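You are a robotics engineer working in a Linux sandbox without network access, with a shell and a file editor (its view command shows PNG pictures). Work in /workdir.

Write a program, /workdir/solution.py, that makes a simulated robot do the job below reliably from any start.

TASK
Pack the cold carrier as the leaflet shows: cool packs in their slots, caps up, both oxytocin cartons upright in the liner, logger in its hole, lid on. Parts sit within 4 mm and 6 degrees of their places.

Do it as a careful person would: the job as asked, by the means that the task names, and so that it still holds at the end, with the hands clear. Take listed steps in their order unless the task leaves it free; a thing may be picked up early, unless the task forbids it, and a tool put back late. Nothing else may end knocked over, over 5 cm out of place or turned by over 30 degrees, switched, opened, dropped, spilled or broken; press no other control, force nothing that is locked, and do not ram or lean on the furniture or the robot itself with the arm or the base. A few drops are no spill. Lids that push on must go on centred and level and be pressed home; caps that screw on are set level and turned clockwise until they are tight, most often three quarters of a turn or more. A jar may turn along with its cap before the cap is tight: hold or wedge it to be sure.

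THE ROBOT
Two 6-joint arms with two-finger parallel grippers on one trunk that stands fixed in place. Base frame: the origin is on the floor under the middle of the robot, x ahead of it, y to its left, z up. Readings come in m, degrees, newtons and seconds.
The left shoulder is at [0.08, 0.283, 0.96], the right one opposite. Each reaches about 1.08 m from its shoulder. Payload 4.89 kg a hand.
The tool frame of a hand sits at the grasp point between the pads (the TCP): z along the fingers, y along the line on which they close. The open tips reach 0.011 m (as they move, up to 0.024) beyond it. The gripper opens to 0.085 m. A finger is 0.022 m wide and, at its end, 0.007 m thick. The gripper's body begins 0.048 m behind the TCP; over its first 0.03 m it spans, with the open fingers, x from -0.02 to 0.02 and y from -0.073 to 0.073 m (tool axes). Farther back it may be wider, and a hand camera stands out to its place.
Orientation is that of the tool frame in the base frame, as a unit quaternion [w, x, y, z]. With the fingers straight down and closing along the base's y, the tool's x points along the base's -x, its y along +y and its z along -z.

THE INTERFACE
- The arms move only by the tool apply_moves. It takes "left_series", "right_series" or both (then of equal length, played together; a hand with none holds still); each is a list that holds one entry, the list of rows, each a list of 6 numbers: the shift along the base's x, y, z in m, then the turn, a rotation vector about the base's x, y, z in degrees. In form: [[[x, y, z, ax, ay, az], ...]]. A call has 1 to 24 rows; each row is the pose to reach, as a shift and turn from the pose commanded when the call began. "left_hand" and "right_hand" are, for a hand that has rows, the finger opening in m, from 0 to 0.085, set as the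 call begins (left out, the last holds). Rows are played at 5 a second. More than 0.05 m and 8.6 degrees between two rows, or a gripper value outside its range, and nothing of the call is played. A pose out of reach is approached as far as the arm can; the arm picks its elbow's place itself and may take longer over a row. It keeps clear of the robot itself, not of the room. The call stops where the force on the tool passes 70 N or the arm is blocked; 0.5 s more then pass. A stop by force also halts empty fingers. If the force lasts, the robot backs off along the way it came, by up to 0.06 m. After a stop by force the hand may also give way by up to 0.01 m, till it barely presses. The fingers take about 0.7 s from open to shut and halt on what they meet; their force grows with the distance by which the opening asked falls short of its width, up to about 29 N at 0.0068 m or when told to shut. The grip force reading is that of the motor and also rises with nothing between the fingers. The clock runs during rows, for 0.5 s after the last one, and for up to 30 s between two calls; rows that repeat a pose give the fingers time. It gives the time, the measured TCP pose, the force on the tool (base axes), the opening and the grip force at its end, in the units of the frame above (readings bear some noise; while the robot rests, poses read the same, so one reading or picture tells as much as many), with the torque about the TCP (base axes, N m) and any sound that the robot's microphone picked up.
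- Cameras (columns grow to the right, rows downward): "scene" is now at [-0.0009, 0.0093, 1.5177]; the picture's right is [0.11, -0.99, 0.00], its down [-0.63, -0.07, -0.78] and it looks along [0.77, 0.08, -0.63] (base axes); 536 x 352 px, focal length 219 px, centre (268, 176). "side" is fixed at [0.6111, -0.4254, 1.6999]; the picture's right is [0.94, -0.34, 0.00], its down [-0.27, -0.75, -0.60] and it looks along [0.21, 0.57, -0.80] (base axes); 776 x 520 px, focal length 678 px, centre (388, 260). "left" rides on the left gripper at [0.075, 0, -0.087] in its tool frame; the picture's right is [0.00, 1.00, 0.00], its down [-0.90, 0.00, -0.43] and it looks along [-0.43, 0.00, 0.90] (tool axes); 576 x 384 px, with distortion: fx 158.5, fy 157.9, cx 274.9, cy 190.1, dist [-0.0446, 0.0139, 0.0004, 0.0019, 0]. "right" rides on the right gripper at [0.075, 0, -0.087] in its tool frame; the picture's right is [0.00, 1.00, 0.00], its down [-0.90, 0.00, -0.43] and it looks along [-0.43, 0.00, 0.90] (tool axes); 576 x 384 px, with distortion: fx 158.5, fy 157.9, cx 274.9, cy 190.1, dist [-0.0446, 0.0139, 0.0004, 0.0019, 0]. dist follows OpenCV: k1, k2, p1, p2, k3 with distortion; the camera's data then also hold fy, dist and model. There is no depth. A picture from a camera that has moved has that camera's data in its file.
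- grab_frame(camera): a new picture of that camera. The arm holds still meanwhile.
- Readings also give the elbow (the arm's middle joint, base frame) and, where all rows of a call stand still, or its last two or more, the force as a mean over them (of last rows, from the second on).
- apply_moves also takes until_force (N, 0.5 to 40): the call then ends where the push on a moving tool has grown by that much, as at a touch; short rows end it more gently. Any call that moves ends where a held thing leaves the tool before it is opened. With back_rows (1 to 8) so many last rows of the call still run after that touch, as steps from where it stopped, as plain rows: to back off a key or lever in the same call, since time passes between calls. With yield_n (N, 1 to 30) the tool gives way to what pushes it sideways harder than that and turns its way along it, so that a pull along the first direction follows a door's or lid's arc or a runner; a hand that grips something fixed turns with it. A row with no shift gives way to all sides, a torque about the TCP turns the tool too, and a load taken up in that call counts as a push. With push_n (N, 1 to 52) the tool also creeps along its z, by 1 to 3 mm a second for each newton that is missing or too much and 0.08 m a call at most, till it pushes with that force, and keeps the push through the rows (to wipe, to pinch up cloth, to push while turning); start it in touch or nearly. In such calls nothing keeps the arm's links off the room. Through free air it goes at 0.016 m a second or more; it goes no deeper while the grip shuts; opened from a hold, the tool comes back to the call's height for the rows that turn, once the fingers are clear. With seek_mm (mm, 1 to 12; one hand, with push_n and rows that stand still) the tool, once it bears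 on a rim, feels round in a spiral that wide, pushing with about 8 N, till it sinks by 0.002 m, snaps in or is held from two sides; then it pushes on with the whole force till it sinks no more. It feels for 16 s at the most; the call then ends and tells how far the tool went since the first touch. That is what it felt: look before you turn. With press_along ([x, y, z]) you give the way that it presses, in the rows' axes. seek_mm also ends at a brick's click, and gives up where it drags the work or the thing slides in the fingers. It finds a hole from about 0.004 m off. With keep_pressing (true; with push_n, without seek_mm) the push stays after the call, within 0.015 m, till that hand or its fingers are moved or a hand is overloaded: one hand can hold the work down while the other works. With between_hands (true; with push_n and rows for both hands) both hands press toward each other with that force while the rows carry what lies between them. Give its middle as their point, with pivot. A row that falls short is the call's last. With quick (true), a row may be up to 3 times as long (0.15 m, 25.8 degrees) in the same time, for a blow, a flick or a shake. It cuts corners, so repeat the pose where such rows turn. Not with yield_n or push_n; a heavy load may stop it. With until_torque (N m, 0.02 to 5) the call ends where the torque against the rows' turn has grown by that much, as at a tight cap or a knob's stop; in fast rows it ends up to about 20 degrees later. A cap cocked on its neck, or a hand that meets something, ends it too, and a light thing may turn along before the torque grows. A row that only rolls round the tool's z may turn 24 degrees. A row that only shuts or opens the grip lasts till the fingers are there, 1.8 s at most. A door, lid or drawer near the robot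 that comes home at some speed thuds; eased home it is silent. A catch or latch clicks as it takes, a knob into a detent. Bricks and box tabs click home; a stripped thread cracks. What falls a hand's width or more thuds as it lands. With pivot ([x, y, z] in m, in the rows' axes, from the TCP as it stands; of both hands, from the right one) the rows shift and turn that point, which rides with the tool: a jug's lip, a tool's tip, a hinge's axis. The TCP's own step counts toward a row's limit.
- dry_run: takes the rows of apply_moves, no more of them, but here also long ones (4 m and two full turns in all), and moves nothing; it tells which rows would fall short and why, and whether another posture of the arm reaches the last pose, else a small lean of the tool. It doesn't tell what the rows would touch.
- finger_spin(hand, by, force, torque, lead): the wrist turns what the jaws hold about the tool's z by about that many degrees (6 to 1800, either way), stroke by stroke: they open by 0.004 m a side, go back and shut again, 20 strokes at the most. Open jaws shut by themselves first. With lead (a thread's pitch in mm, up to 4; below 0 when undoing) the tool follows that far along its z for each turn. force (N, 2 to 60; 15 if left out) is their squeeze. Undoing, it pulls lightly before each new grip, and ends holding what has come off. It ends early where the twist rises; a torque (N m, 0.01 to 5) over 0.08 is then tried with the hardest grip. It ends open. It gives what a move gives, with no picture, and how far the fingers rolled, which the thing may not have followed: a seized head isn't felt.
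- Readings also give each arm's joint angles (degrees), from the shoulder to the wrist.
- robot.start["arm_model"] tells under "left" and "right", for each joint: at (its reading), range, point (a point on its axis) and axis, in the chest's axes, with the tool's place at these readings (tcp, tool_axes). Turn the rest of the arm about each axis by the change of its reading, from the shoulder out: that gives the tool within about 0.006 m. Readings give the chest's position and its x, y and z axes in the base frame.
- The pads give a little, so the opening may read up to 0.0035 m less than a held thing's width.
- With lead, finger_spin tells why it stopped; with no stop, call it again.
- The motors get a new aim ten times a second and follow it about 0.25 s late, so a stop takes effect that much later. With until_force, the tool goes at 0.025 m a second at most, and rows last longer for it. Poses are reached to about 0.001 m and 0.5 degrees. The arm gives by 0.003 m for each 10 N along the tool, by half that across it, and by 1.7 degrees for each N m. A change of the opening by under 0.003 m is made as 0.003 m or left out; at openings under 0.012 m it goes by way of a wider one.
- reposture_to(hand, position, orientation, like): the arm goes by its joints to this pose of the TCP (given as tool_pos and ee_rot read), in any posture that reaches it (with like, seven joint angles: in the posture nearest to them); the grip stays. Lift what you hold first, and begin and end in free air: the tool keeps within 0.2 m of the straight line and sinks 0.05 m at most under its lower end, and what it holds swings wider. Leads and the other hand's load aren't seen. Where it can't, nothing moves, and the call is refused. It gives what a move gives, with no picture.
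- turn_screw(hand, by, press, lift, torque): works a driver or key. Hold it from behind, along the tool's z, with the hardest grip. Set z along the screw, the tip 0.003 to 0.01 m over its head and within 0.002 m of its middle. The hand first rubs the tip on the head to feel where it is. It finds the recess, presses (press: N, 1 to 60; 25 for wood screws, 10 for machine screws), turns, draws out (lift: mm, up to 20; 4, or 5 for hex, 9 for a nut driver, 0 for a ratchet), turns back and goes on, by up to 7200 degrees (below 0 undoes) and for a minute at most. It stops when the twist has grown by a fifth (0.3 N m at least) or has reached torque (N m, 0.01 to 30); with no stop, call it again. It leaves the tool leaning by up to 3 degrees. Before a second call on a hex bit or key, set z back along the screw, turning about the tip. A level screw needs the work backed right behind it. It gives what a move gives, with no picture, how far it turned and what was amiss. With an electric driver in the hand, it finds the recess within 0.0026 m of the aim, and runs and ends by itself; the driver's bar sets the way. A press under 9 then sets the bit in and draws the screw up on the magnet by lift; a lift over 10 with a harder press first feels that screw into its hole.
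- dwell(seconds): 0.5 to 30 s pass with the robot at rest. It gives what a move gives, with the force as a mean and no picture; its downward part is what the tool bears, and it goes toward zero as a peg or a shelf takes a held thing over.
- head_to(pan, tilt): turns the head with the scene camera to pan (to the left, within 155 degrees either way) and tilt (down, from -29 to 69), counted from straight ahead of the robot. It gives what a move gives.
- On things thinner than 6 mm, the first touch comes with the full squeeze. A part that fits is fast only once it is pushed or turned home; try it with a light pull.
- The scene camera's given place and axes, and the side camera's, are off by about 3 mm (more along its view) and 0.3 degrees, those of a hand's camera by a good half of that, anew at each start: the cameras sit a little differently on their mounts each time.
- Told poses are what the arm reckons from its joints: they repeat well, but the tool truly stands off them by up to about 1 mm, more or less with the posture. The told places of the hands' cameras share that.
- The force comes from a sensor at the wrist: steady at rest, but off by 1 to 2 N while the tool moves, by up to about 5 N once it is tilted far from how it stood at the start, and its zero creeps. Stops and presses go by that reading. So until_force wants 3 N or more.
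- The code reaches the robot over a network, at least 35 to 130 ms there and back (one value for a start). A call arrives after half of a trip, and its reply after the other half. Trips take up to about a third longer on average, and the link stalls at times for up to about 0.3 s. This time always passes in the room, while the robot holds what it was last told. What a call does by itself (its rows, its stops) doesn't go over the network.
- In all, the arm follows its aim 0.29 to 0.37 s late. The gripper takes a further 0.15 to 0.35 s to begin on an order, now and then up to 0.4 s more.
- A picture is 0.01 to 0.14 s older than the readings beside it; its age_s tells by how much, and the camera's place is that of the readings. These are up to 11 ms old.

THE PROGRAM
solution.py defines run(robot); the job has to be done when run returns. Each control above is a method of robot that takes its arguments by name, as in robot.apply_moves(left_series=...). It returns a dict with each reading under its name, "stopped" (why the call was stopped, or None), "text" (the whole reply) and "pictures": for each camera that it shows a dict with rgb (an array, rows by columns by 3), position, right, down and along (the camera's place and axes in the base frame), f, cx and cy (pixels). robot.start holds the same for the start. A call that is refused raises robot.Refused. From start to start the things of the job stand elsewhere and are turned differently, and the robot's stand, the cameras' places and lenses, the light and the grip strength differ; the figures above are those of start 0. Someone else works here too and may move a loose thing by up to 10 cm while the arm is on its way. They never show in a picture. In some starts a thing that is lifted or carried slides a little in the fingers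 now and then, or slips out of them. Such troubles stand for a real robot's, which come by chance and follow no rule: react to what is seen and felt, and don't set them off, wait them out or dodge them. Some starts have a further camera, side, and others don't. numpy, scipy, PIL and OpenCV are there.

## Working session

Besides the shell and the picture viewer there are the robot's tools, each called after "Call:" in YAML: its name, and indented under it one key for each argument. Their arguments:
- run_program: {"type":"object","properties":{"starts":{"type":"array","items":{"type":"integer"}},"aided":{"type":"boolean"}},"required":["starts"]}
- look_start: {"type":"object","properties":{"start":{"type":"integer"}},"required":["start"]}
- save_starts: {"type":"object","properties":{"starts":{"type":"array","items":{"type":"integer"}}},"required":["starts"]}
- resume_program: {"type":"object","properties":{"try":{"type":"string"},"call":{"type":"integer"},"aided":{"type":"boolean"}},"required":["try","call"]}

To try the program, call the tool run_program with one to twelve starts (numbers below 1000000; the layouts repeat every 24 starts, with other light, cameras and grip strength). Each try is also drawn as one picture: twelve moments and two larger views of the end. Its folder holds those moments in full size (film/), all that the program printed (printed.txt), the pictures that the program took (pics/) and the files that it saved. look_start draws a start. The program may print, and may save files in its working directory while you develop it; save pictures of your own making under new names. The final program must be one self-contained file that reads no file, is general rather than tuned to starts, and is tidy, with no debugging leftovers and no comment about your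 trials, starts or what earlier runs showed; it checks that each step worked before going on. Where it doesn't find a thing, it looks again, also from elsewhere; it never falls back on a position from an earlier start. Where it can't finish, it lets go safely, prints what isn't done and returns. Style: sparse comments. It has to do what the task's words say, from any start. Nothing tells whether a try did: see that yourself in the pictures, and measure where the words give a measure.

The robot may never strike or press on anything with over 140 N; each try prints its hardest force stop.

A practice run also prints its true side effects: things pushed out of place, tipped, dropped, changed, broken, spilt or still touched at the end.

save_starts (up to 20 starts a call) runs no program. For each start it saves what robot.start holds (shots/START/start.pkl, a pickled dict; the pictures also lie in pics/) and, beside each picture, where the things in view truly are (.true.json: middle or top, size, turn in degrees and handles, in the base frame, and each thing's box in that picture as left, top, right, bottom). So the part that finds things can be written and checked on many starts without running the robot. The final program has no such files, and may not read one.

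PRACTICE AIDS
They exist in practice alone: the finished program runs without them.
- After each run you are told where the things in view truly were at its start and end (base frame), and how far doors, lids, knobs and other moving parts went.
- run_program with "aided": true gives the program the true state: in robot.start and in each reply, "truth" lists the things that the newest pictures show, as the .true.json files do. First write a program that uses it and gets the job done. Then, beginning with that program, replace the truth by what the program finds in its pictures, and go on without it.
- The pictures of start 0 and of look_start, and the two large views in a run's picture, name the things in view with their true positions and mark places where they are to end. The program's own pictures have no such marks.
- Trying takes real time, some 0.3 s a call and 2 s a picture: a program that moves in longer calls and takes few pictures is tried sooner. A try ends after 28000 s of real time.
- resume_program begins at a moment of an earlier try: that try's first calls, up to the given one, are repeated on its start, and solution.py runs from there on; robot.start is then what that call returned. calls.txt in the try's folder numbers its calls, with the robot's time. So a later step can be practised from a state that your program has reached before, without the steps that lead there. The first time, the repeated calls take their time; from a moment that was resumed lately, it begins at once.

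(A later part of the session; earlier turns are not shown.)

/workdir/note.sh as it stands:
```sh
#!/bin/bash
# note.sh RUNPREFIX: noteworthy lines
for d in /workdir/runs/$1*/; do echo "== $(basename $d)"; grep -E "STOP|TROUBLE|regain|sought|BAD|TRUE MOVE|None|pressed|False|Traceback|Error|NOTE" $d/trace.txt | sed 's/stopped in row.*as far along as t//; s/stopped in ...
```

```bash
cd /workdir && ls && wc -l dev/p*.py && cat build.sh && ./note.sh 021 170 | grep -v "TRUE MOVE" | head -120
```

```text
__pycache__
build.sh
dev
dev_bak_014
dev_bak_020
dims.pkl
inj.sh
last.sh
leaf.py
mont.py
note.sh
pics
runs
shots
solution.py
start0
summ.py
t.py
up.py
view
  203 dev/p1_geometry.py
   99 dev/p2_models.py
  341 dev/p3_vision.py
  206 dev/p4_hand.py
  336 dev/p5_scene.py
  471 dev/p6_job.py
 1656 total
#!/bin/bash
# build.sh [dev [verbose]]
cd /workdir
cat dev/p1_geometry.py dev/p2_models.py dev/p3_vision.py dev/p4_hand.py dev/p5_scene.py dev/p6_job.py > solution.py
if [ "$1" = dev ]; then cat dev/trace.py >> solution.py; echo "VERBOSE, DROPS = ${2:-0}, ${3:-0}" >> solution.py; fi
python -m py_compile solution.py && wc -l solution.py
== 021_start38
   73 #34 collect carton False 22.7s ['err [0.1 0.3 0.7] yaw -0.1 tilt 0.0/0'] ['0.88/0.96', '0.88/0.96', '0.88/0.96', '0.88/0.96', '0.88/0.96']
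  234 #107    STOP right  F [-0.2, -0.3, 0.4] w 0.0851 z 0.9484 
  235 #108 TROUBLE the fingers met something above the liner
  250 #117 seated liner False 0.0s [138.1 -69.    1.1] [] err [ 23.7 -19.1  -0.2] yaw -0.7 tilt 0.0/0
  250 #117   regain liner True 2.7s [0.686, -0.075, 0.892] err [ 0.3 -0.1 -0.6] yaw 0.3 tilt 0.1/0 ['0.90/0.91', '0.88/0.90', '0.88/0.90', '0.90/0.87']
  250 #117 sought liner
  315 #147   held NOTE slid fill 0.92 sup 0.89 n 55 sur 50 ev 93/120 loose [-0.2 -0.2  6.1] [ 0.2 -0.   0.3] took [-0.2 -0.2  6.1] 6 err [ 1.4 -0.1 -1.4] yaw -0.3 tilt 0.
  428 #205    STOP right  F [-1.9, 0.2, -0.3] w 0.0699 z 1.0036 
  447 #214 pressed
  447 #215   measure carrier d 0.24 fill 0.67 sup 0.00 n 0 BAD err [ 0.   0.2 -0.9] yaw 0.1 tilt 0.0/0
== 021_start39
   70 #34 collect cool pack False 29.2s ['err [ 1.7 -0.7 -0.4] yaw -1.0 tilt 0.0/0', 'err [1.9 0.2 0.6] yaw -1.2 tilt 0.1/0', 'err [ 1.  -0.5  0.7] yaw -1.7 tilt 0.0/0'] 
  217 #106   measure lid d 0.35 fill 0.82 sup 0.52 n 31 BAD err [-0.6 -0.6 -1. ] yaw 0.3 tilt 0.0/0
  217 #106   regain lid False 0.5s [0.941, -0.081, 0.886] err [ 0.5 -1.2 -0.3] yaw -0.7 tilt 0.0/0 ['0.82/0.53', '0.82/0.52', '0.61/0.38', '0.61/0.35']
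  350 #177   measure lid d 0.13 fill 0.53 sup 0.00 n 1 BAD err [32.1 53.5 -0.1] yaw 0.9 tilt 0.0/0
  350 #177 TROUBLE the lid isn't between the fingers
  365 #186 seated lid False 0.0s [130.  168.6   1.5] [] err [31.8 53.7  0.5] yaw 0.9 tilt 0.1/0
  365 #186   regain lid True 3.9s [0.911, -0.135, 0.886] err [ 0.6 -0.6 -0.4] yaw -0.0 tilt 0.1/0 ['0.96/0.98', '0.96/0.98', '0.94/0.98', '0.96/0.94']
  365 #186 sought lid
  389 #198   measure carrier d 0.20 fill 0.71 sup 0.32 n 25 BAD err [ 0.5 -0.5 -0.2] yaw 0.3 tilt 0.0/0
  396 #203   measure carrier d 0.22 fill 0.36 sup 0.22 n 14 BAD err [ 0.4  0.4 -0.3] yaw -0.2 tilt 0.0/0
  410 #208 pressed
  410 #209   measure carrier d 0.24 fill 0.67 sup 0.00 n 0 BAD err [ 0.7  0.4 -0.3] yaw -0.1 tilt 0.0/0
== 021_start40
   72 #34 collect cool pack False 32.4s ['err [-0.8  0.1  0.2] yaw -0.6 tilt 0.0/0', 'err [-0.4  0.4  0.2] yaw -0.9 tilt 0.0/0', 'err [-0.4 -0.2  0.2] yaw -0.2 tilt 0.0/0
  383 #190   measure carrier d 0.21 fill 0.57 sup 0.25 n 21 BAD err [ 1.  -0.1  0.2] yaw 0.4 tilt 0.0/0
  396 #195 pressed
  396 #196   measure carrier d 0.24 fill 0.67 sup 0.00 n 0 BAD err [0.9 0.  0.3] yaw 0.4 tilt 0.0/0
== 021_start41
  162 #79   held NOTE slid fill 0.95 sup 0.97 n 74 sur 79 ev 61/85 loose [2.1 0.1 6.7] [-0.   0.7  0.4] took [2.1 0.1 6.7] 6 err [ 0.6 -0.3 -1. ] yaw -0.4 tilt 0.7/1
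  193 #96   held NOTE slid fill 0.95 sup 1.00 n 74 sur 69 ev 71/84 loose [ 1.6 -0.4  5.4] [ 0.1 -0.   0.1] took [ 1.6 -0.4  5.4] 6 err [-0.4 -0.1 -0.4] yaw -0.8 tilt 0.3/
  295 #148   held NOTE slid fill 0.77 sup 0.09 n 6 BAD sur 16 ev 28/121 loose [2.4 0.4 7.4] [-0.2  0.8 -0.1] took [2.4 0.4 7.4] 6 err [ 1.1 -0.1 -2.5] yaw 0.3 tilt 0.7/0
  391 #195    STOP left  F [-0.4, 0.3, 1.8] w 0.0 z 1.0321 
  396 #198 pressed
  396 #199   measure carrier d 0.25 fill 0.67 sup 0.00 n 0 BAD err [ 0.5 -0.5 -1. ] yaw 0.1 tilt 0.0/0
== 021_start42
  192 #94   held NOTE slid fill 0.95 sup 0.78 n 56 sur 47 ev 48/77 loose [ 1.5 -0.7  6.6] [ 0.2  0.2 -0.2] took [ 1.5 -0.7  6.6] 6 err [ 1.3 -0.2  0.2] yaw 0.6 tilt 0.4/1
  377 #187   measure carrier d 0.23 fill 0.67 sup 0.00 n 0 BAD err [1.  0.8 0.1] yaw -0.0 tilt 0.0/0
  380 #189    STOP right  F [-2.9, -0.8, -1.2] w 0.0699 z 1.004 
  385 #193   measure carrier d 0.26 fill 0.67 sup 0.00 n 0 BAD err [1.  0.8 0.1] yaw -0.0 tilt 0.0/0
  402 #199 pressed
  402 #200   measure carrier d 0.24 fill 0.67 sup 0.00 n 0 BAD err [1.  0.8 0.1] yaw -0.0 tilt 0.0/0
== 021_start43
   70 #34 collect carton False 24.8s ['err [-0.3 -1.1  0.5] yaw -0.6 tilt 0.0/0'] ['0.92/0.99', '0.92/0.99', '0.92/0.99', '0.92/0.99', '0.77/0.90']
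  373 #186    STOP right  F [-0.1, -1.5, -0.1] w 0.0699 z 1.004 
  391 #195 pressed
  391 #196   measure carrier d 0.24 fill 0.67 sup 0.00 n 0 BAD err [0.3 0.2 0.4] yaw -0.6 tilt 0.0/0
== 021_start44
   73 #34 collect cool pack False 31.7s ['err [-0.7  0.4 -1.5] yaw -0.3 tilt 0.0/0', 'err [-0.1 -0.4 -0.5] yaw -0.3 tilt 0.0/0', 'err [-0.4  0.2 -1.1] yaw 0.0 tilt 0.0/0'
  272 #128   held NOTE slid fill 0.91 sup 0.76 n 52 sur 35 ev 90/98 loose [0.8 0.7 5.4] [-0.   0.6 -0.3] took [0.8 0.7 5.4] 6 err [ 0.7  1.2 -3. ] yaw -0.3 tilt 0.8/0
  382 #184   measure carrier d 0.20 fill 0.73 sup 0.43 n 35 BAD err [-0.2  1.2 -1.1] yaw 0.3 tilt 0.0/0
  390 #189   measure carrier d 0.22 fill 0.38 sup 0.27 n 18 BAD err [-0.4  0.9 -1.2] yaw 0.1 tilt 0.0/0
  404 #194 pressed
  404 #195   measure carrier d 0.24 fill 0.67 sup 0.00 n 0 BAD err [-0.   1.1 -1.2] yaw 0.3 tilt 0.0/0
== 021_start45
   74 #34 collect carton False 30.0s ['err [-0.5  0.2  1.2] yaw 0.7 tilt 0.1/0'] ['0.90/0.88', '0.86/0.79', '0.86/0.79', '0.86/0.79', '0.86/0.79']
  171 #77   held NOTE slid fill 0.93 sup 1.00 n 72 sur 13 ev 78/80 loose [ 1.1 -0.8  1.7] [-0.1  0.1  0.4] took [ 1.1 -0.8  1.7] 6 err [-0.9 -1.4 -0.3] yaw -0.7 tilt 0.2/
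  317 #148   held NOTE slid fill 0.94 sup 0.58 n 41 sur 5 ev 70/88 loose [ 0.3 -0.3  2.2] [0.  1.8 0.7] took [ 0.3 -0.3  2.2] 6 err [ 3.9 -1.  -2.6] yaw -0.9 tilt 2.2/0
  353 #166   held NOTE slid fill 0.90 sup 1.00 n 29 sur 13 ev 21/27 loose [-0.5 -0.1  2.4] [-0.1 -1.6  0.1] took [-0.5 -0.1  2.4] 6 err [ 0.4 -1.9 -0.8] yaw -0.3 tilt 1.4
  389 #185    STOP right stopped in row 4 (right hand): the held thing left the tool; the commanded pose is now the measured one F [1.7, 0.3, -0.4] w 0.0613 z 1.0517 hear
  390 #186 TROUBLE the lid has left the fingers
  403 #193 seated lid False 0.0s [103.1  86.8 134.4] [] err [-32.7  55.6 133.9] yaw 0.2 tilt 0.0/0
  403 #193   regain lid True 4.6s [0.885, -0.102, 0.887] err [ 1.3 -0.5  0.6] yaw -0.5 tilt 0.1/0 ['0.95/1.00', '0.95/0.99', '0.95/0.99', '0.95/0.99']
  403 #193 sought lid
  421 #200    STOP right stopped in row 6 (right hand): the held thing left the tool; the commanded pose is now the measured one F [1.6, 0.0, -0.1] w 0.0613 z 1.0107 
  422 #201 TROUBLE the lid has left the fingers
  435 #209 seated lid False 0.0s [160.7 116.5  93.6] [] err [ 1.2  3.7 93. ] yaw -1.5 tilt 0.4/0
  435 #209   regain lid True 6.1s [0.884, -0.106, 0.886] err [1.2 0.2 0.4] yaw 0.2 tilt 0.0/0 ['0.96/1.00', '0.96/1.00', '0.96/1.00', '0.96/1.00']
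  435 #209 sought lid
  461 #221   measure carrier d 0.21 fill 0.69 sup 0.34 n 24 BAD err [ 1.   0.9 -0.2] yaw -0.1 tilt 0.0/0
  465 #223    STOP right  F [1.1, 0.4, 0.6] w 0.07 z 1.0121 
  470 #227   measure carrier d 0.23 fill 0.32 sup 0.23 n 13 BAD err [ 1.   1.2 -0.2] yaw -0.2 tilt 0.0/0
  485 #232 pressed
  485 #233   measure carrier d 0.24 fill 0.67 sup 0.00 n 0 BAD err [ 1.4  1.4 -0.2] yaw 0.1 tilt 0.0/0
== 021_start46
  373 #188   measure carrier d 0.21 fill 0.73 sup 0.37 n 31 BAD err [ 0.4  1.3 -0.3] yaw -0.5 tilt 0.0/0
  386 #193 pressed
  386 #194   measure carrier d 0.24 fill 0.67 sup 0.00 n 0 BAD err [ 0.3  1.1 -0.5] yaw -0.5 tilt 0.0/0
== 021_start47
   96 #41    STOP left stopped in row 5 (left hand): the held thing left the tool; the commanded pose is now the measured one F [-0.1, 0.7, -0.1] w 0.0552 z 1.0303 
   97 #42 TROUBLE the cool pack has left the fingers
  109 #49 seated cool pack False 0.1s [-167.8  -68.4   88.1] [] err [ 1.  -2.1 82.1] yaw -0.2 tilt 0.0/0
  109 #49   regain cool pack True 3.0s [0.74, 0.26, 0.906] err [-0.8 -0.5 -0.9] yaw -0.3 tilt 0.0/0 ['0.92/0.95', '0.92/0.95', '0.92/0.95', '0.92/0.95']
  109 #49 sought cool pack
  214 #107    STOP left stopped in row 5 (left hand): the held thing left the tool; the commanded pose is now the measured one F [-0.2, 0.5, -0.7] w 0.0556 z 1.0211 
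  215 #108 TROUBLE the cool pack has left the fingers
  228 #116 seated cool pack False 0.1s [-153.7   87.3   79.5] [] err [ 2.3 -0.1 73.4] yaw -0.6 tilt 0.3/0
  228 #116   regain cool pack True 6.4s [0.894, 0.239, 0.905] err [-0.6  0.1 -1.6] yaw -0.8 tilt 0.0/0 ['0.93/1.00', '0.93/1.00', '0.93/1.00', '0.93/1.00']
  228 #116 sought cool pack
  420 #209    STOP right stopped in row 9 (right hand): the held thing left the tool; the commanded pose is now the measured one F [-0.3, -0.1, -0.2] w 0.0612 z 1.0516 he
  421 #210 TROUBLE the lid has left the fingers
  433 #217 seated lid False 0.0s [185.  122.3 134.3] [] err [ -0.3   0.2 134.1] yaw -0.2 tilt 0.3/0
  433 #217   regain lid True 5.6s [0.922, -0.1, 0.885] err [-0.3  0.2 -1.1] yaw -0.3 tilt 0.1/0 ['0.95/1.00', '0.95/1.00', '0.95/1.00', '0.95/1.00']
  433 #217 sought lid
  458 #229   measure carrier d 0.20 fill 0.79 sup 0.40 n 36 BAD err [ 0.2  0.5 -0.5] yaw 0.1 tilt 0.0/0
  462 #231    STOP right  F [1.6, 0.5, -1.2] w 0.07 z 1.006 
  466 #235   measure carrier d 0.22 fill 0.54 sup 0.31 n 22 BAD err [-0.1  2.6 -0.8] yaw -1.5 tilt 0.0/0
  481 #240 pressed
  481 #241   measure carrier d 0.24 fill 0.67 sup 0.00 n 0 BAD err [ 0.4  0.6 -0.8] yaw 0.2 tilt 0.0/0
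== 021_start48
  323 #158   measure carrier d 0.21 fill 0.88 sup 0.51 n 22 BAD err [ 0.3  0.4 -0.2] yaw -0.2 tilt 0.0/0
  323 #158   regain carrier False 1.1s [0.739, 0.085, 0.898] err [ 0.8 -0.2  0.7] yaw 0.7 tilt 0.2/0 ['0.72/0.26', '0.63/0.24', '0.72/0.21', '0.58/0.26']
  382 #189    STOP right  F [-0.4, -0.6, -0.7] w 0.07 z 1.0044 
  386 #193   measure carrier d 0.22 fill 0.73 sup 0.46 n 37 BAD err [ 0.2 -0.7  0.4] yaw 0.6 tilt 0.1/0
  401 #198 pressed
  401 #199   measure carrier d 0.24 fill 0.67 sup 0.00 n 0 BAD err [ 0.3 -0.2 -0. ] yaw 0.6 tilt 0.0/0
== 021_start49
  386 #187    STOP right  F [2.6, -0.9, -0.7] w 0.0699 z 1.0046 
  391 #191   measure carrier d 0.22 fill 0.63 sup 0.41 n 32 BAD err [ 0.   0.7 -0. ] yaw 0.5 tilt 0.0/0
  406 #196 pressed
  406 #197   measure carrier d 0.24 fill 0.67 sup 0.00 n 0 BAD err [-0.1  1.  -0.2] yaw 0.5 tilt 0.0/0
```

```bash
cd /workdir && cat dev/p1_geometry.py dev/p2_models.py
```

```text
"""Pack the cold carrier: cool packs, liner, cartons, logger, lid.

Each hand camera is calibrated on the carrier. Parts are found by colour and located by
fitting their outlines; grips are chosen for reach and clearance; each part is measured
again in the fingers, lowered by touch and checked in its seat.
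"""
import contextlib
import copy
import functools
import itertools
from collections import namedtuple

import cv2
import numpy as np
from scipy.spatial.transform import Rotation

MM = 0.001
X, Y, Z = np.eye(3)
DOWN = np.diag([-1.0, 1.0, -1.0, 1.0])


# ---------------------------------------------------------------- poses

def frame(rot=np.eye(3), pos=(0, 0, 0)):
    t = np.eye(4)
    t[:3, :3], t[:3, 3] = rot, pos
    return t


def shift(x=0.0, y=0.0, z=0.0):
    return frame(pos=(x, y, z))


def turn(axis, degrees):
    return twist(np.r_[0, 0, 0, np.asarray(axis) * np.radians(degrees)])


def twist(v):
    return frame(cv2.Rodrigues(np.array(v[3:], float))[0], v[:3])


def inv(t):
    return frame(t[:3, :3].T, -t[:3, :3].T @ t[:3, 3])


def place(t, points):
    return points @ t[:3, :3].T + t[:3, 3]


def rotvec(rot):
    return Rotation.from_matrix(rot[:3, :3]).as_rotvec()


def angle(a, b):
    return np.degrees(np.arccos(np.clip(np.dot(a, b), -1, 1)))


def heading(v):
    return np.degrees(np.arctan2(v[1], v[0]))


def unit(v):
    return v / np.maximum(np.linalg.norm(v, axis=-1, keepdims=True), 1e-12)


def raised(t, dz):
    return shift(z=dz) @ t


def at_height(t, z):
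    return raised(t, z - t[2, 3])


def gap(a, b):
    """Distance and angle between two poses."""
    return np.linalg.norm(a[:3, 3] - b[:3, 3]), np.degrees(np.linalg.norm(rotvec(inv(a) @ b)))


def close(a, b, millimetres, degrees):
    distance, turned = gap(a, b)
    return distance < millimetres * MM and turned < degrees


def between(a, b, axis=Z, laps=0, bow=np.zeros(3), step=0.04):
    """Poses from a to b: axis swings the short way while the pose spins about it."""
    change = b @ inv(a)
    end = change[:3, :3] @ axis
    swing = unit(np.cross(axis, end)) * np.radians(angle(axis, end))
    spin = rotvec(twist(np.r_[0, 0, 0, -swing]) @ change) @ axis + 2 * np.pi * laps
    way = b[:3, 3] - a[:3, 3]
    rows = max((np.linalg.norm(way) + np.pi * np.linalg.norm(bow)) / step,
               np.degrees(np.linalg.norm(swing) + abs(spin)) / 8, 1)
    return [frame((twist(np.r_[0, 0, 0, s * swing]) @ twist(np.r_[0, 0, 0, s * spin * axis]) @ a)[:3, :3],
                  a[:3, 3] + s * way + np.sin(np.pi * s) * bow)
            for s in np.linspace(0, 1, int(np.ceil(rows)) + 1)[1:]]


class Boxes:
    """Oriented boxes, each given as (pose of the middle, half sizes)."""

    def __init__(self, boxes):
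        self.rot = np.array([t[:3, :3] for t, _ in boxes]).reshape(-1, 3, 3)
        self.mid = np.array([t[:3, 3] for t, _ in boxes]).reshape(-1, 3)
        self.half = np.array([h for _, h in boxes]).reshape(-1, 3)
        extent = (np.abs(self.rot) @ self.half[..., None])[..., 0]
        self.low, self.high = self.mid - extent, self.mid + extent

    def local(self, points, which=slice(None)):
        return (points[None] - self.mid[which, None]) @ self.rot[which]

    def distance(self, points, which=slice(None)):
        d = np.abs(self.local(points, which)) - self.half[which, None]
        outside = np.sqrt((np.maximum(d, 0) ** 2).sum(2))
        return (outside + np.minimum(d.max(2), 0)).min(0, initial=1.0)

    def crossing(self, starts, steps, which=slice(None), grow=0.0):
        """Where each line enters and leaves each box."""
        start, step, half = self.local(starts, which), steps[None] @ self.rot[which], self.half[which, None] + grow
        step = np.where(np.abs(step) < 1e-9, 1e-9, step)
        a, b = (-half - start) / step, (half - start) / step
        return np.minimum(a, b).max(2), np.maximum(a, b).min(2)

    def hide(self, eye, points, beyond=-1.5 * MM):
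        """Which rays from eye meet a box before they have passed their points by this much."""
        rays = points - eye
        enter, leave = self.crossing(eye[None], unit(rays))
        return ((enter < leave) & (enter > 0) & (enter < np.linalg.norm(rays, axis=1) + beyond)).any(0)

    def near(self, points, margin):
        """The points and boxes that may come within the margin of each other, or one under the other."""
        which = np.ones(len(self.mid), bool)
        for _ in range(2):
            if len(points):
                which &= (self.high + margin > points.min(0)).all(1)
                which &= (self.low - margin < points.max(0))[:, :2].all(1)
                points = points[points[:, 2] < self.high[which, 2].max(initial=0) + margin]
        return points, which

    def room(self, points, most=10 * MM):
        return self.distance(*self.near(points, most)).min(initial=most)

    def rise(self, points, margin):
        """How far the points have to go up to clear every box by the margin."""
        points, which = self.near(points, margin)
        enter, leave = self.crossing(points, Z[None], which, margin)
        return leave[enter < leave].max(initial=0.0)


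def box(x0, x1, y0, y1, z0, z1):
    """A box from its limits in millimetres."""
    lo, hi = np.array([x0, y0, z0]) * MM, np.array([x1, y1, z1]) * MM
    return frame(pos=(lo + hi) / 2), np.abs(hi - lo) / 2


def post(sx, sy, z0, z1):
    return box(-sx / 2, sx / 2, -sy / 2, sy / 2, z0, z1)


def moved(t, boxes, grow=0.0):
    return [(t @ m, h + grow) for m, h in boxes]


def skin(block, pitch):
    """Points on the faces of a box, with their normals and the area each stands for."""
    t, half = block
    points, normals, areas = [], [], []
    for k in range(3):
        i, j = (k + 1) % 3, (k + 2) % 3
        ni, nj = (max(1, int(np.ceil(2 * half[a] / pitch))) for a in (i, j))
        for side, u, v in itertools.product((-1, 1), range(ni), range(nj)):
            p = np.zeros(3)
            p[[i, j, k]] = (2 * u + 1) / ni - 1, (2 * v + 1) / nj - 1, side
            points.append(p * half)
            normals.append(side * t[:3, k])
            areas.append(4 * half[i] * half[j] / (ni * nj))
    return place(t, np.array(points)), np.array(normals), np.array(areas)


def shell(block, pitch):
    """Points on the faces, edges and corners of a box."""
    t, half = block
    axes = [np.linspace(-1, 1, int(np.ceil(2 * h / pitch)) + 1) for h in half]
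    grid = np.stack(np.meshgrid(*axes), -1).reshape(-1, 3)
    return place(t, grid[np.abs(grid).max(1) > 0.999] * half)


def hull(sx, sy, z0, z1, corner=0.0, edge=0.0, at=(0, 0)):
    """Vertices of a box with rounded upright corners and rounded top and bottom edges (mm)."""
    quarter = np.radians(np.linspace(0, 90, 7 if corner else 1))
    rings = np.radians(np.linspace(0, 90, 4 if edge else 1))
    points = []
    for a, b, qx, qy in itertools.product(quarter, rings, (-1, 1), (-1, 1)):
        r = corner - edge + edge * np.cos(b)
        x = at[0] + qx * (sx / 2 - corner + r * np.cos(a))
        y = at[1] + qy * (sy / 2 - corner + r * np.sin(a))
        rise = edge * (1 - np.sin(b))
        points += [(x, y, z0 + rise), (x, y, z1 - rise)]
    return np.array(points) * MM


def rod(diameter, z0, z1, edge=0.0, at=(0, 0)):
    return hull(diameter, diameter, z0, z1, diameter / 2, edge, at)

# ---------------------------------------------------------------- the things

SAMPLES = 160


class Model:
    """One kind of thing, about the middle of its foot; sizes are in millimetres.

    faces: (box, colour, weight); a later box is painted over an earlier one.
    outlines: (convex points, colour inside, colour outside, way it faces, boxes that hide it, sure).
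    key: (colour, height, radius) within which that colour shows from any side.
    symmetry: the turn after which it is the same again; twins: turns at which its outline is.
    holds: (turns of the jaws, width, half breadth and height range of the gripped faces).
    """

    def __init__(self, name, solids, faces, outlines, key, symmetry, twins=(0,), holds=(), stand=None):
        self.name, self.solids, self.holds, self.stand = name, solids, holds, stand
        self.symmetry, self.twins = symmetry, twins
        self.outlines = [(*o[:4], Boxes(o[4]), o[5]) for o in outlines]
        self.colour, self.key_height, self.key_radius = key[0], key[1] * MM, key[2] * MM
        self.shell = np.vstack([shell(b, 10 * MM) for b in solids])
        self.size = np.ptp(self.shell, axis=0)
        self.middle = np.array([0, 0, self.size[2] / 2])
        self.corners = np.array([(x, y, 2) for x in (-1, 1) for y in (-1, 1)]) * self.size / 2
        rows = []
        for n, (block, _, weight) in enumerate(faces):
            points, normals, areas = skin(block, 3.1 * MM)
            over = Boxes([f[0] for f in faces[n + 1:]]).distance(points) < 0.3 * MM
            within = Boxes([f[0] for f in faces[:n]]).distance(points + 0.2 * MM * normals) < 0
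            rows.append(np.c_[points, normals, areas * weight, np.full(len(areas), n)][~over & ~within])
        rows = np.random.default_rng(0).permutation(np.vstack(rows))
        rows = rows[np.lexsort((np.round(rows[:, 2] / self.size[2] * 5), *rows[:, 3:6].T, rows[:, 7]))]
        self.area = rows[:, 6].sum()
        rows = rows[np.searchsorted(np.cumsum(rows[:, 6]), (np.arange(SAMPLES) + 0.5) / SAMPLES * self.area)]
        self.points, self.normals = rows[:, :3], rows[:, 3:6]
        self.colours = np.array([faces[int(n)][1] for n in rows[:, 7]])


HOLE = (48.6, -48.6)
CARRIER = Model(
    "carrier", [post(148, 148, 0, 86), post(128, 128, 86, 94)],
    faces=[(post(144, 144, 0, 86), "blue", 0.5), (post(143, 143, 86, 86.1), "near blue", 3),
           (post(128, 128, 86, 94), "white", 1.5),
           (post(116, 68, 94, 94.1), "white", 0), (post(68, 116, 94, 94.1), "white", 0),
           (post(100, 144.1, 23, 68), "white", 0), (post(144.1, 100, 23, 68), "white", 0)],
    outlines=[(hull(128.9, 128.9, 86, 93.6, 2.2), "white", "blue", None, [post(144, 144, 0, 85)], True),
              (hull(147.6, 147.6, 0.9, 86.5, 8.2, 0.7), "blue", None, None, [post(128, 128, 86, 94)], True),
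              (hull(101.6, 0, 22.7, 69, at=(0, -74)), "white", "blue", -Y, [], False),
              (rod(19.5, 94, 94, at=HOLE), "dark", "white", Z, [], False)],
    key=("blue", 86, 72), symmetry=360, twins=(0, 90, 180, 270))
PACK = Model(
    "cool pack", [post(64, 20, 0, 98), post(13.6, 9, 98, 106), post(9, 13.6, 98, 106)],
    faces=[(post(62, 19, 0, 97), "teal", 1), (post(11, 11, 97, 106), "white", 3)],
    outlines=[(hull(63.6, 19.8, 0, 98.4, 4.2, 4.2), "teal", None, None, [post(18, 18, 98, 107)], True),
              (rod(14.1, 98, 106, 1), "white", "teal", None, [post(60, 17, 0, 97)], False)],
    key=("teal", 60, 3), symmetry=180, stand=post(80, 52, -4, 20),
    holds=[((90, 270), 64, 8, 3, 96), ((0, 180), 20, 29, 3, 96)])
LINER = Model(
    "liner", [post(66, 66, 0, 86)],
    faces=[(post(66, 66, 0, 86), "yellow", 1)],
    outlines=[(hull(65.5, 65.5, 1.8, 86.3, 3), "yellow", None, None, [], True)],
    key=("yellow", 50, 3), symmetry=90, holds=[((0, 90, 180, 270), 66, 32, 0, 86)])
CARTON = Model(
    "carton", [post(57, 28, 0, 100)],
    faces=[(post(57, 28, 0, 45.5), "white", 0.4), (post(57, 28, 45.5, 100), "purple", 1),
           (post(57, 28, 100, 100.1), "purple", 0.5), (box(-28.5, 28.5, -14, 0, 100, 100.2), "white", 0.5)],
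    outlines=[(hull(56.3, 27.5, 44.7, 100), "purple", None, None, [box(-32, 32, -17, 0, 97, 103)], True),
              (hull(59, 14.7, 100, 100, at=(0, -7.45)), "white", "purple", Z, [], False),
              (hull(57.5, 27.6, -0.5, 45.5), "white", None, None, [post(59, 30, 43, 100)], False)],
    key=("purple", 73, 8), symmetry=360, twins=(0, 180),
    holds=[((90, 270), 57, 14, 0, 100), ((0, 180), 28, 28, 0, 100)])
LOGGER = Model(
    "logger", [post(17.6, 17.6, 0, 84)],
    faces=[(post(13, 13, 0, 26), "orange", 1), (post(13, 13, 26, 59), "white", 0),
           (post(13, 13, 59, 64.5), "orange", 1), (post(13, 13, 64.5, 84), "dark", 1)],
    outlines=[(rod(17.6, 0, 64.5), "orange", None, None, [post(21, 21, 62, 84), post(21, 21, 27, 59)], True),
              (rod(17.5, 65.6, 83.4, 0.8), "dark", None, None, [], True)],
    key=("orange", 45, 20), symmetry=0, stand=post(40, 40, -4, 14),
    holds=[(range(0, 360, 30), 17.6, 5, 0, 82)])
LID = Model(
    "lid", [post(148, 148, 0, 47), post(70, 16, 47, 72)],
    faces=[(post(144, 144, 0, 47), "blue", 1), (post(66, 14, 47, 72), "white", 3)],
    outlines=[(hull(147.3, 147.3, 0.4, 47.7, 8, 0.7), "blue", None, None, [post(72, 20, 48, 73)], True),
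              (hull(70.5, 17.1, 45, 72.4, 5, 5), "white", "blue", None, [post(140, 140, 0, 50)], False)],
    key=("blue", 35, 25), symmetry=180, holds=[((90, 270), 70, 6, 48, 70), ((0, 180), 16, 30, 48, 70)])


def seat(x, y, z, yaw=0):
    return shift(x * MM, y * MM, z * MM) @ turn(Z, yaw)


# In the leaflet's order: the kind, its seats in the carrier, and the height of the seats' mouths.
STEPS = [(PACK, [seat(0, 47, 14), seat(47, 0, 14, 90), seat(-47, 0, 14, 90), seat(0, -47, 14)], 94 * MM),
         (LINER, [seat(0, 0, 14)], 94 * MM),
         (CARTON, [seat(0, 15, 18), seat(0, -15, 18)], 118 * MM),
         (LOGGER, [seat(*HOLE, 34)], 94 * MM),
         (LID, [seat(0, 0, 86)], 94 * MM)]
```

```bash
cd /workdir && cat dev/p3_vision.py
```

```text
# ---------------------------------------------------------------- seeing

HUES = {"teal": (163, 198, 0.25), "blue": (203, 240, 0.3), "purple": (255, 320, 0.2),
        "yellow": (35, 62, 0.45), "orange": (8, 33, 0.42)}


def ramp(v, lo, hi):
    return np.clip((v - lo) / (hi - lo), 0, 1)


def colour_maps(rgb):
    """White-balanced picture and, for each colour, how surely a pixel shows it."""
    img = rgb.astype(np.float32)
    top, low = img.max(2), img.min(2)
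    pale = (top - low < 0.3 * top) & (top < 250)
    pale &= top >= np.percentile(top[pale], 70)
    img /= np.median(img[pale], axis=0)
    hue, sat, val = cv2.split(cv2.cvtColor(cv2.GaussianBlur(img, (0, 0), 0.6), cv2.COLOR_RGB2HSV))
    maps = {name: ramp(hue, lo - 4, lo + 2) * ramp(hue, hi + 4, hi - 2) * ramp(sat, s - 0.08, s + 0.08)
            * ramp(sat * val, 0.03, 0.07) for name, (lo, hi, s) in HUES.items()}
    plain = 1 - np.minimum(sum(maps.values()), 1)
    maps["dark"] = plain * ramp(val, 0.52, 0.4)
    maps["white"] = plain * ramp(val, 0.3, 0.42)
    maps["near blue"] = cv2.dilate(maps["blue"], np.ones((7, 7), np.uint8))
    return img, maps


def sample(img, uv):
    at = np.clip(uv, -9, 9999).astype(np.float32).reshape(len(uv), -1, 2)
    values = cv2.remap(img, at, None, cv2.INTER_LINEAR, borderMode=cv2.BORDER_REPLICATE)
    return values.reshape(uv.shape[:-1] + img.shape[2:])


def camera_pose(pic):
    u, _, vt = np.linalg.svd(np.array([pic["right"], pic["down"], pic["along"]], float).T)
    return frame(u @ vt, pic["position"])


class View:
    """A picture, its camera's pose and the robot's parts that stand in its way."""

    def __init__(self, pic):
        self.told = self.pose = camera_pose(pic)
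        self.focal = np.array([pic["f"], pic.get("fy", pic["f"])])
        self.centre = np.array([pic["cx"], pic["cy"]])
        self.dist = np.array(pic.get("dist", np.zeros(5)), float)
        self.img, self.maps = colour_maps(pic["rgb"])
        self.size = np.array(self.img.shape[1::-1])
        self.blind = np.zeros(self.img.shape[:2], np.float32)

    @property
    def eye(self):
        return self.pose[:3, 3]

    def local(self, points):
        return (points - self.eye) @ self.pose[:3, :3]

    def lens(self, c):
        depth = np.maximum(c[..., 2], 5 * MM)
        x, y = c[..., 0] / depth, c[..., 1] / depth
        k1, k2, p1, p2, k3 = self.dist
        r = np.minimum(x * x + y * y, 7)
        bent = (x * k + 2 * p1 * x * y + p2 * (r + 2 * x * x), y * k + p1 * (r + 2 * y * y) + 2 * p2 * x * y)
        return np.stack(bent, -1) * self.focal + self.centre

    def project(self, points):
        return self.lens(self.local(points))

    def shows(self, uv):
        return ((uv > 3) & (uv < self.size - 4)).all(-1) & (sample(self.blind, uv) < 0.5)

    def cover(self, boxes, grow=0):
        """Mask of the pixels that these boxes cover."""
        mask = np.zeros(self.img.shape[:2], np.uint8)
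        for block in boxes:
            c = self.local(shell(block, max(block[1].max() / 2, MM)))
            c = c[c[:, 2] > 8 * MM]
            if len(c) > 2:
                uv = np.clip(self.lens(c), -3000, 3000)
                cv2.fillConvexPoly(mask, cv2.convexHull(np.round(uv).astype(np.int32)), 1)
        return cv2.dilate(mask, np.ones((2 * grow + 1,) * 2, np.uint8)).astype(np.float32)

    def without(self, boxes):
        view = copy.copy(self)
        view.blind = np.maximum(self.blind, self.cover(boxes, 1))
        return view

    def outline(self, points, spacing):
        """Evenly spaced points on the outline of a convex body, and the outward image normals there."""
        depth = self.local(points)[:, 2:] - 40 * MM
        front = depth[:, 0] > 0
        if not front.any():
            return np.zeros((0, 3)), np.zeros((0, 2))
        a, share = points[front, None], depth[front, None] / (depth[front, None] - depth[~front])
        points = np.vstack([points[front], (a + (points[~front] - a) * share).reshape(-1, 3)])
        c = self.local(points)
        ring = cv2.convexHull((c[:, :2] / c[:, 2:]).astype(np.float32), returnPoints=False)[:, 0]
        a, b = points[ring], points[np.roll(ring, -1)]
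        side = self.project(b) - self.project(a)
        length = np.linalg.norm(side, axis=1)
        ends = np.cumsum(length)
        s = np.arange(spacing / 2, ends[-1], max(min(spacing, ends[-1] / 24), ends[-1] / 300, 0.5))
        i = np.searchsorted(ends, s)
        near = [np.searchsorted(ends, (s + d) % ends[-1]) for d in (-1.5, 1.5)]
        straight = (unit(side[near[0]]) * unit(side[near[1]])).sum(1) > 0.7
        back = (ends[i] - s) / length[i]
        back /= back + (1 - back) * (c[ring, 2] / c[np.roll(ring, -1), 2])[i]
        p = b[i] + (a[i] - b[i]) * back[:, None]
        along = unit(self.project(p + 1e-4 * unit(b[i] - a[i])) - self.project(p))
        return p[straight], np.c_[along[:, 1], -along[:, 0]][straight]

    def edge(self, uv, normal, inner, outer, reach):
        """Distance along each normal to where colour inner gives way, and whether it does."""
        steps = np.arange(-reach - 2, reach + 2.01, 0.5)
        line = uv[:, None] + steps[None, :, None] * normal[:, None]
        own = sample(self.maps[inner], line)
        other = sample(self.maps[outer], line) if outer else 1 - own
        rgb = sample(self.img, line)
        jump = np.linalg.norm(rgb[:, 6:-2] - rgb[:, 2:-6], axis=2)
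        fits = np.minimum(own[:, :-8] + own[:, 1:-7], other[:, 8:] + other[:, 7:-1]) / 2
        score = ramp(fits, 0.3, 0.7) * np.sqrt(jump) / (1 + (steps[4:-4] / (reach + 1)) ** 2)
        best = score.argmax(1)
        rows = np.arange(len(uv))
        found = (fits[rows, best] > 0.45) & (jump[rows, best] > 0.04)
        d = steps[4:-4][best]
        window = np.linspace(-2, 2, 9)
        for _ in range(3):
            rgb = sample(self.img, uv[:, None] + (d[:, None] + window)[..., None] * normal[:, None])
            rgb -= rgb.mean(2, keepdims=True) * (inner != "dark")
            span = rgb[:, 0] - rgb[:, -1]
            share = ((rgb - rgb[:, -1:]) * span[:, None]).sum(2) / np.maximum((span ** 2).sum(1), 1e-6)[:, None]
            d = d + np.clip((np.clip(share, -0.2, 1.2).sum(1) - 0.5) / 2 - 2, -0.7, 0.7)
        return d, found


class Others:
    """What may hide a thing, and what has its colour, so that no edge shows against it."""

    def __init__(self, blocks=(), alike=()):
        self.solid, self.wide, self.alike = (
            Boxes(moved(np.eye(4), b, grow * MM)) for b, grow in ((blocks, 0.7), (blocks, 3), (alike, 3)))

    def blur(self, eye, points):
        return self.wide.hide(eye, points, -8 * MM) | self.alike.hide(eye, points, 1)


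class Match:
    """Points of a model's outlines, paired with the edges found for them in one view."""

    def __init__(self, view, model, pose, others, reach):
        self.view, self.tried = view, 0
        rows = [np.zeros((0, 8))]
        eye = place(inv(pose), view.eye)
        shown = [o for o in model.outlines if o[3] is None or unit(eye - o[0][0]) @ o[3] > 0.15]
        traced = [view.outline(place(pose, o[0]), 2.5) for o in shown]
        for (p, normal), (_, inner, outer, _, core, sure) in zip(traced, shown):
            if not len(p):
                continue
            uv, local = view.project(p), place(inv(pose), p)
            rest = view.project(np.vstack([np.zeros((0, 3))] + [q for q, _ in traced if q is not p]))
            keep = np.linalg.norm(uv[:, None] - rest, axis=2).min(1, initial=9) > (2.7 if len(rest) > 60 else 0)
            keep &= view.shows(uv) & ~others.solid.hide(view.eye, p) & ~core.hide(eye, local)
            if keep.any():
                local, uv, normal = local[keep], uv[keep], normal[keep]
                d, found = view.edge(uv, normal, inner, outer, reach)
                self.tried += sure * (found | ~others.blur(view.eye, p[keep])).sum()
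                rows.append(np.c_[local, uv + d[:, None] * normal, normal, np.full(len(d), sure)][found])
        rows = np.vstack(rows)
        self.points, self.uv, self.normal, self.sure = rows[:, :3], rows[:, 3:5], rows[:, 5:7], rows[:, 7] > 0

    def error(self, pose, camera=None):
        camera = self.view.pose if camera is None else camera
        return ((self.view.lens(place(inv(camera) @ pose, self.points)) - self.uv) * self.normal).sum(1)


def spread(x, y, z, ax, ay, az):
    """How far a pose may be off: shifts in millimetres, turns in degrees."""
    return np.r_[np.array([x, y, z]) * MM, np.radians([ax, ay, az])]


RESTING = spread(20, 20, 0.8, 0.1, 0.1, 20)
FREE = spread(15, 15, 15, 15, 15, 20)


def settle(errors, x, scale):
    """Robust least squares on pixel errors: x, counted in spreads with the edges' bias last, and its covariance."""
    for _ in range(3):
        r = errors(x)
        slope = np.array([errors(x + 1e-3 * e) - r for e in np.eye(len(x))]) * 1e3
        slope[-1] = 0.1
        r = r + 0.1 * x[-1]
        weighted = slope * 2 / (1 + (r / scale) ** 2)
        covariance = np.linalg.inv(weighted @ slope.T + np.eye(len(x)))
        x = x - covariance @ (weighted @ r + x)
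    return x, covariance


def agreement(model, poses, views, others=None, stride=1):
    """For each pose, how well its visible faces show their colours, and their area in pixels."""
    poses = np.array(poses)
    if len(poses) > 1000:
        return np.hstack([agreement(model, p, views, others, stride) for p in np.array_split(poses, 2)])
    rot, colours = poses[:, :3, :3].transpose(0, 2, 1), model.colours[::stride]
    points, normals = model.points[::stride] @ rot + poses[:, None, :3, 3], model.normals[::stride] @ rot
    kinds = {colour: colours == colour for colour in set(colours)}
    right, seen = np.zeros((2, len(kinds), len(poses)))
    for view in views:
        back, uv = view.eye - points, view.project(points)
        range2 = np.einsum("kni,kni->kn", back, back)
        area = np.maximum(np.einsum("kni,kni->kn", back, normals), 0) / (range2 * np.sqrt(range2))
        area *= model.area / len(colours) * view.focal.prod() * view.shows(uv)
        if others:
            area *= ~others.solid.hide(view.eye, points.reshape(-1, 3)).reshape(area.shape)
        for n, (colour, own) in enumerate(kinds.items()):
            right[n] += (area[:, own] * sample(view.maps[colour], uv[:, own])).sum(1)
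            seen[n] += area[:, own].sum(1)
    shares = np.log(0.1 + 0.9 * right / np.maximum(seen, 1e-9))
    return np.array([np.exp(((seen * shares).sum(0) - 4) / (seen.sum(0) + 10)), seen.sum(0)])


def tint(model, pose, views):
    """How many pixels within the model's outline show its own colour."""
    return sum((view.cover(moved(pose, model.solids)) * view.maps[model.colour]).sum() for view in views)


class Fit:
    """The pose near a guess at which a model's outlines meet the pictures' edges, and how well they do."""

    def __init__(self, model, guess, views, others, sigma, anchor, reaches=(5, 3, 2)):
        rest = inv(anchor) @ guess

        def pose(x):
            return anchor @ twist(x[:6] * sigma) @ rest

        def errors(x):
            return np.concatenate([m.error(pose(x)) for m in matches])

        areas = [agreement(model, [guess], [v], others)[1][0] for v in views]
        views = [views[i] for i in np.argsort(areas)[::-1][:4]]
        x = np.zeros(7)
        for reach in reaches:
            matches = [Match(v, model, pose(x), others, reach) for v in views]
            x, covariance = settle(errors, x, reach / 3)
        self.doubt = np.sqrt(np.diag(covariance)[:2] @ sigma[:2] ** 2)
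        self.pose, self.surprise, off = pose(x), x @ x, np.abs(errors(x))
        self.evidence = np.exp(-(off / 0.7) ** 2).sum()
        (self.fill,), (self.area,) = agreement(model, [self.pose], views, others)
        self.edges = (off < 1)[np.concatenate([m.sure for m in matches])].sum()
        tried = sum(m.tried for m in matches)
        self.support = self.edges / max(tried, 1)
        self.score = self.fill * self.support
        self.rank = self.score * self.edges / (self.edges + 25)
        self.good = self.fill > 0.55 and self.support > 0.55 and self.edges + (off < 1).sum() >= 24
        self.refuted = self.fill < 0.4 or self.support < 0.2 and tried > 30


def likely_places(model, centres, views):
    """Those of the centres round which most views show the model's colour."""
    hits, looks = np.zeros((2, len(centres)))
    for view in views:
        away = cv2.distanceTransform((view.maps[model.colour] < 0.4).astype(np.uint8), cv2.DIST_L2, 3)
        for part in np.array_split(np.arange(len(centres)), len(centres) // 30000 + 1):
            uv = view.project(centres[part])
            pixel = np.linalg.norm(centres[part] - view.eye, axis=1) / view.focal[0]
            weight = view.shows(uv) / pixel ** 2
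            hits[part] += weight * (sample(away, uv) < model.key_radius / pixel + 1.5)
            looks[part] += weight
    share = hits / (looks + 0.05 * looks.max() + 1)
    best = np.argsort(-share)[:1500]
    return centres[best[share[best] > max(0.25, 0.55 * share.max())]]


def merit(model, poses, views, others=None, stride=1):
    fill, area = agreement(model, poses, views, others, stride)
    return fill * area / (area + 0.05 * area.max() + 5)


def distinct(model, poses, merits, count):
    """The best of the poses, no two of them alike."""
    chosen, marks, least = [], np.zeros((0, 4, 1, 3)), np.clip(0.5 * model.size.min(), 14 * MM, 25 * MM)
    for pose in poses[np.argsort(-merits)[:900]]:
        mark = place(pose, model.corners)
        if len(chosen) < count and (np.linalg.norm(marks - mark, axis=3).min(2).max(1) > least).all():
            chosen.append(pose)
            marks = np.r_[marks, mark[None, :, None]]
    return np.array(chosen)


def peaks(model, poses, views, others, count, jitter):
    """The poses that agree best with the views, each improved by trying small changes."""
    if not len(poses):
        return []
    poses, rng = np.array(poses), np.random.default_rng(0)
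    poses = distinct(model, poses, merit(model, poses, views, stride=2), 3 * count)
    for scale in (1, 0.6, 0.35):
        changes = np.array([twist(v) for v in rng.normal(size=(30, 6)) * jitter * scale] + [np.eye(4)])
        middles = np.array([frame(pos=place(p, model.middle)) for p in poses])[:, None]
        tried = middles @ changes @ np.linalg.inv(middles) @ poses[:, None]
        merits = merit(model, tried.reshape(-1, 4, 4), views).reshape(len(poses), -1)
        poses = tried[np.arange(len(poses)), merits.argmax(1)]
    return list(distinct(model, poses, merit(model, poses, views, others), count))


def patch(pose, block, normal, view, others):
    """The colours on a part of a thing's face, or None if the view doesn't show it well."""
    points = place(pose, shell(block, 3 * MM))
    uv = view.project(points)
    seen = view.shows(uv) & ~others.wide.hide(view.eye, points)
    if unit(view.eye - points.mean(0)) @ pose[:3, :3] @ normal > 0.45 and seen.mean() > 0.6:
        return sample(view.img, uv[seen])


def shaded_mouth(pose, view, others):
    rgb = patch(pose, post(60, 60, 85, 86), Z, view, others)
    if rgb is None:
        return 0
    dim, bright = np.percentile(rgb.sum(1), [10, 90])
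    return int(dim < 0.5 * bright) - int(dim > 0.75 * bright)


def pale_print(pose, view, others):
    bands = [patch(pose, box(-24, 24, 9 * side, 10 * side, 52, 68), side * Y, view, others) for side in (-1, 1)]
    return sum(2 * ramp(np.mean(rgb[:, 0] / rgb[:, 1]), 0.52, 0.68) - 1 for rgb in bands if rgb is not None)


def white_foot(pose, view, others):
    points, normals = view.outline(place(pose, CARTON.outlines[-1][0]), 2.5)
    if not len(points):
        return 0
    uv = view.project(points)
    seen = view.shows(uv) & ~others.wide.hide(view.eye, points)
    inner, outer = (sample(view.img, uv + d * normals).sum(1) for d in (-1.5, 1.5))
    step = np.abs(inner - outer) / (inner + outer + 0.01)
    return 2 * ramp(np.percentile(step[seen], 35), 0.01, 0.07) - 1 if seen.mean() > 0.6 else 0


# For things that look much the same end for end: what votes for a pose (-1 to 1), and the height they turn about.
TELLTALES = {LINER: (shaded_mouth, 43 * MM), PACK: (pale_print, 49.2 * MM), CARTON: (white_foot, 72.5 * MM)}
```

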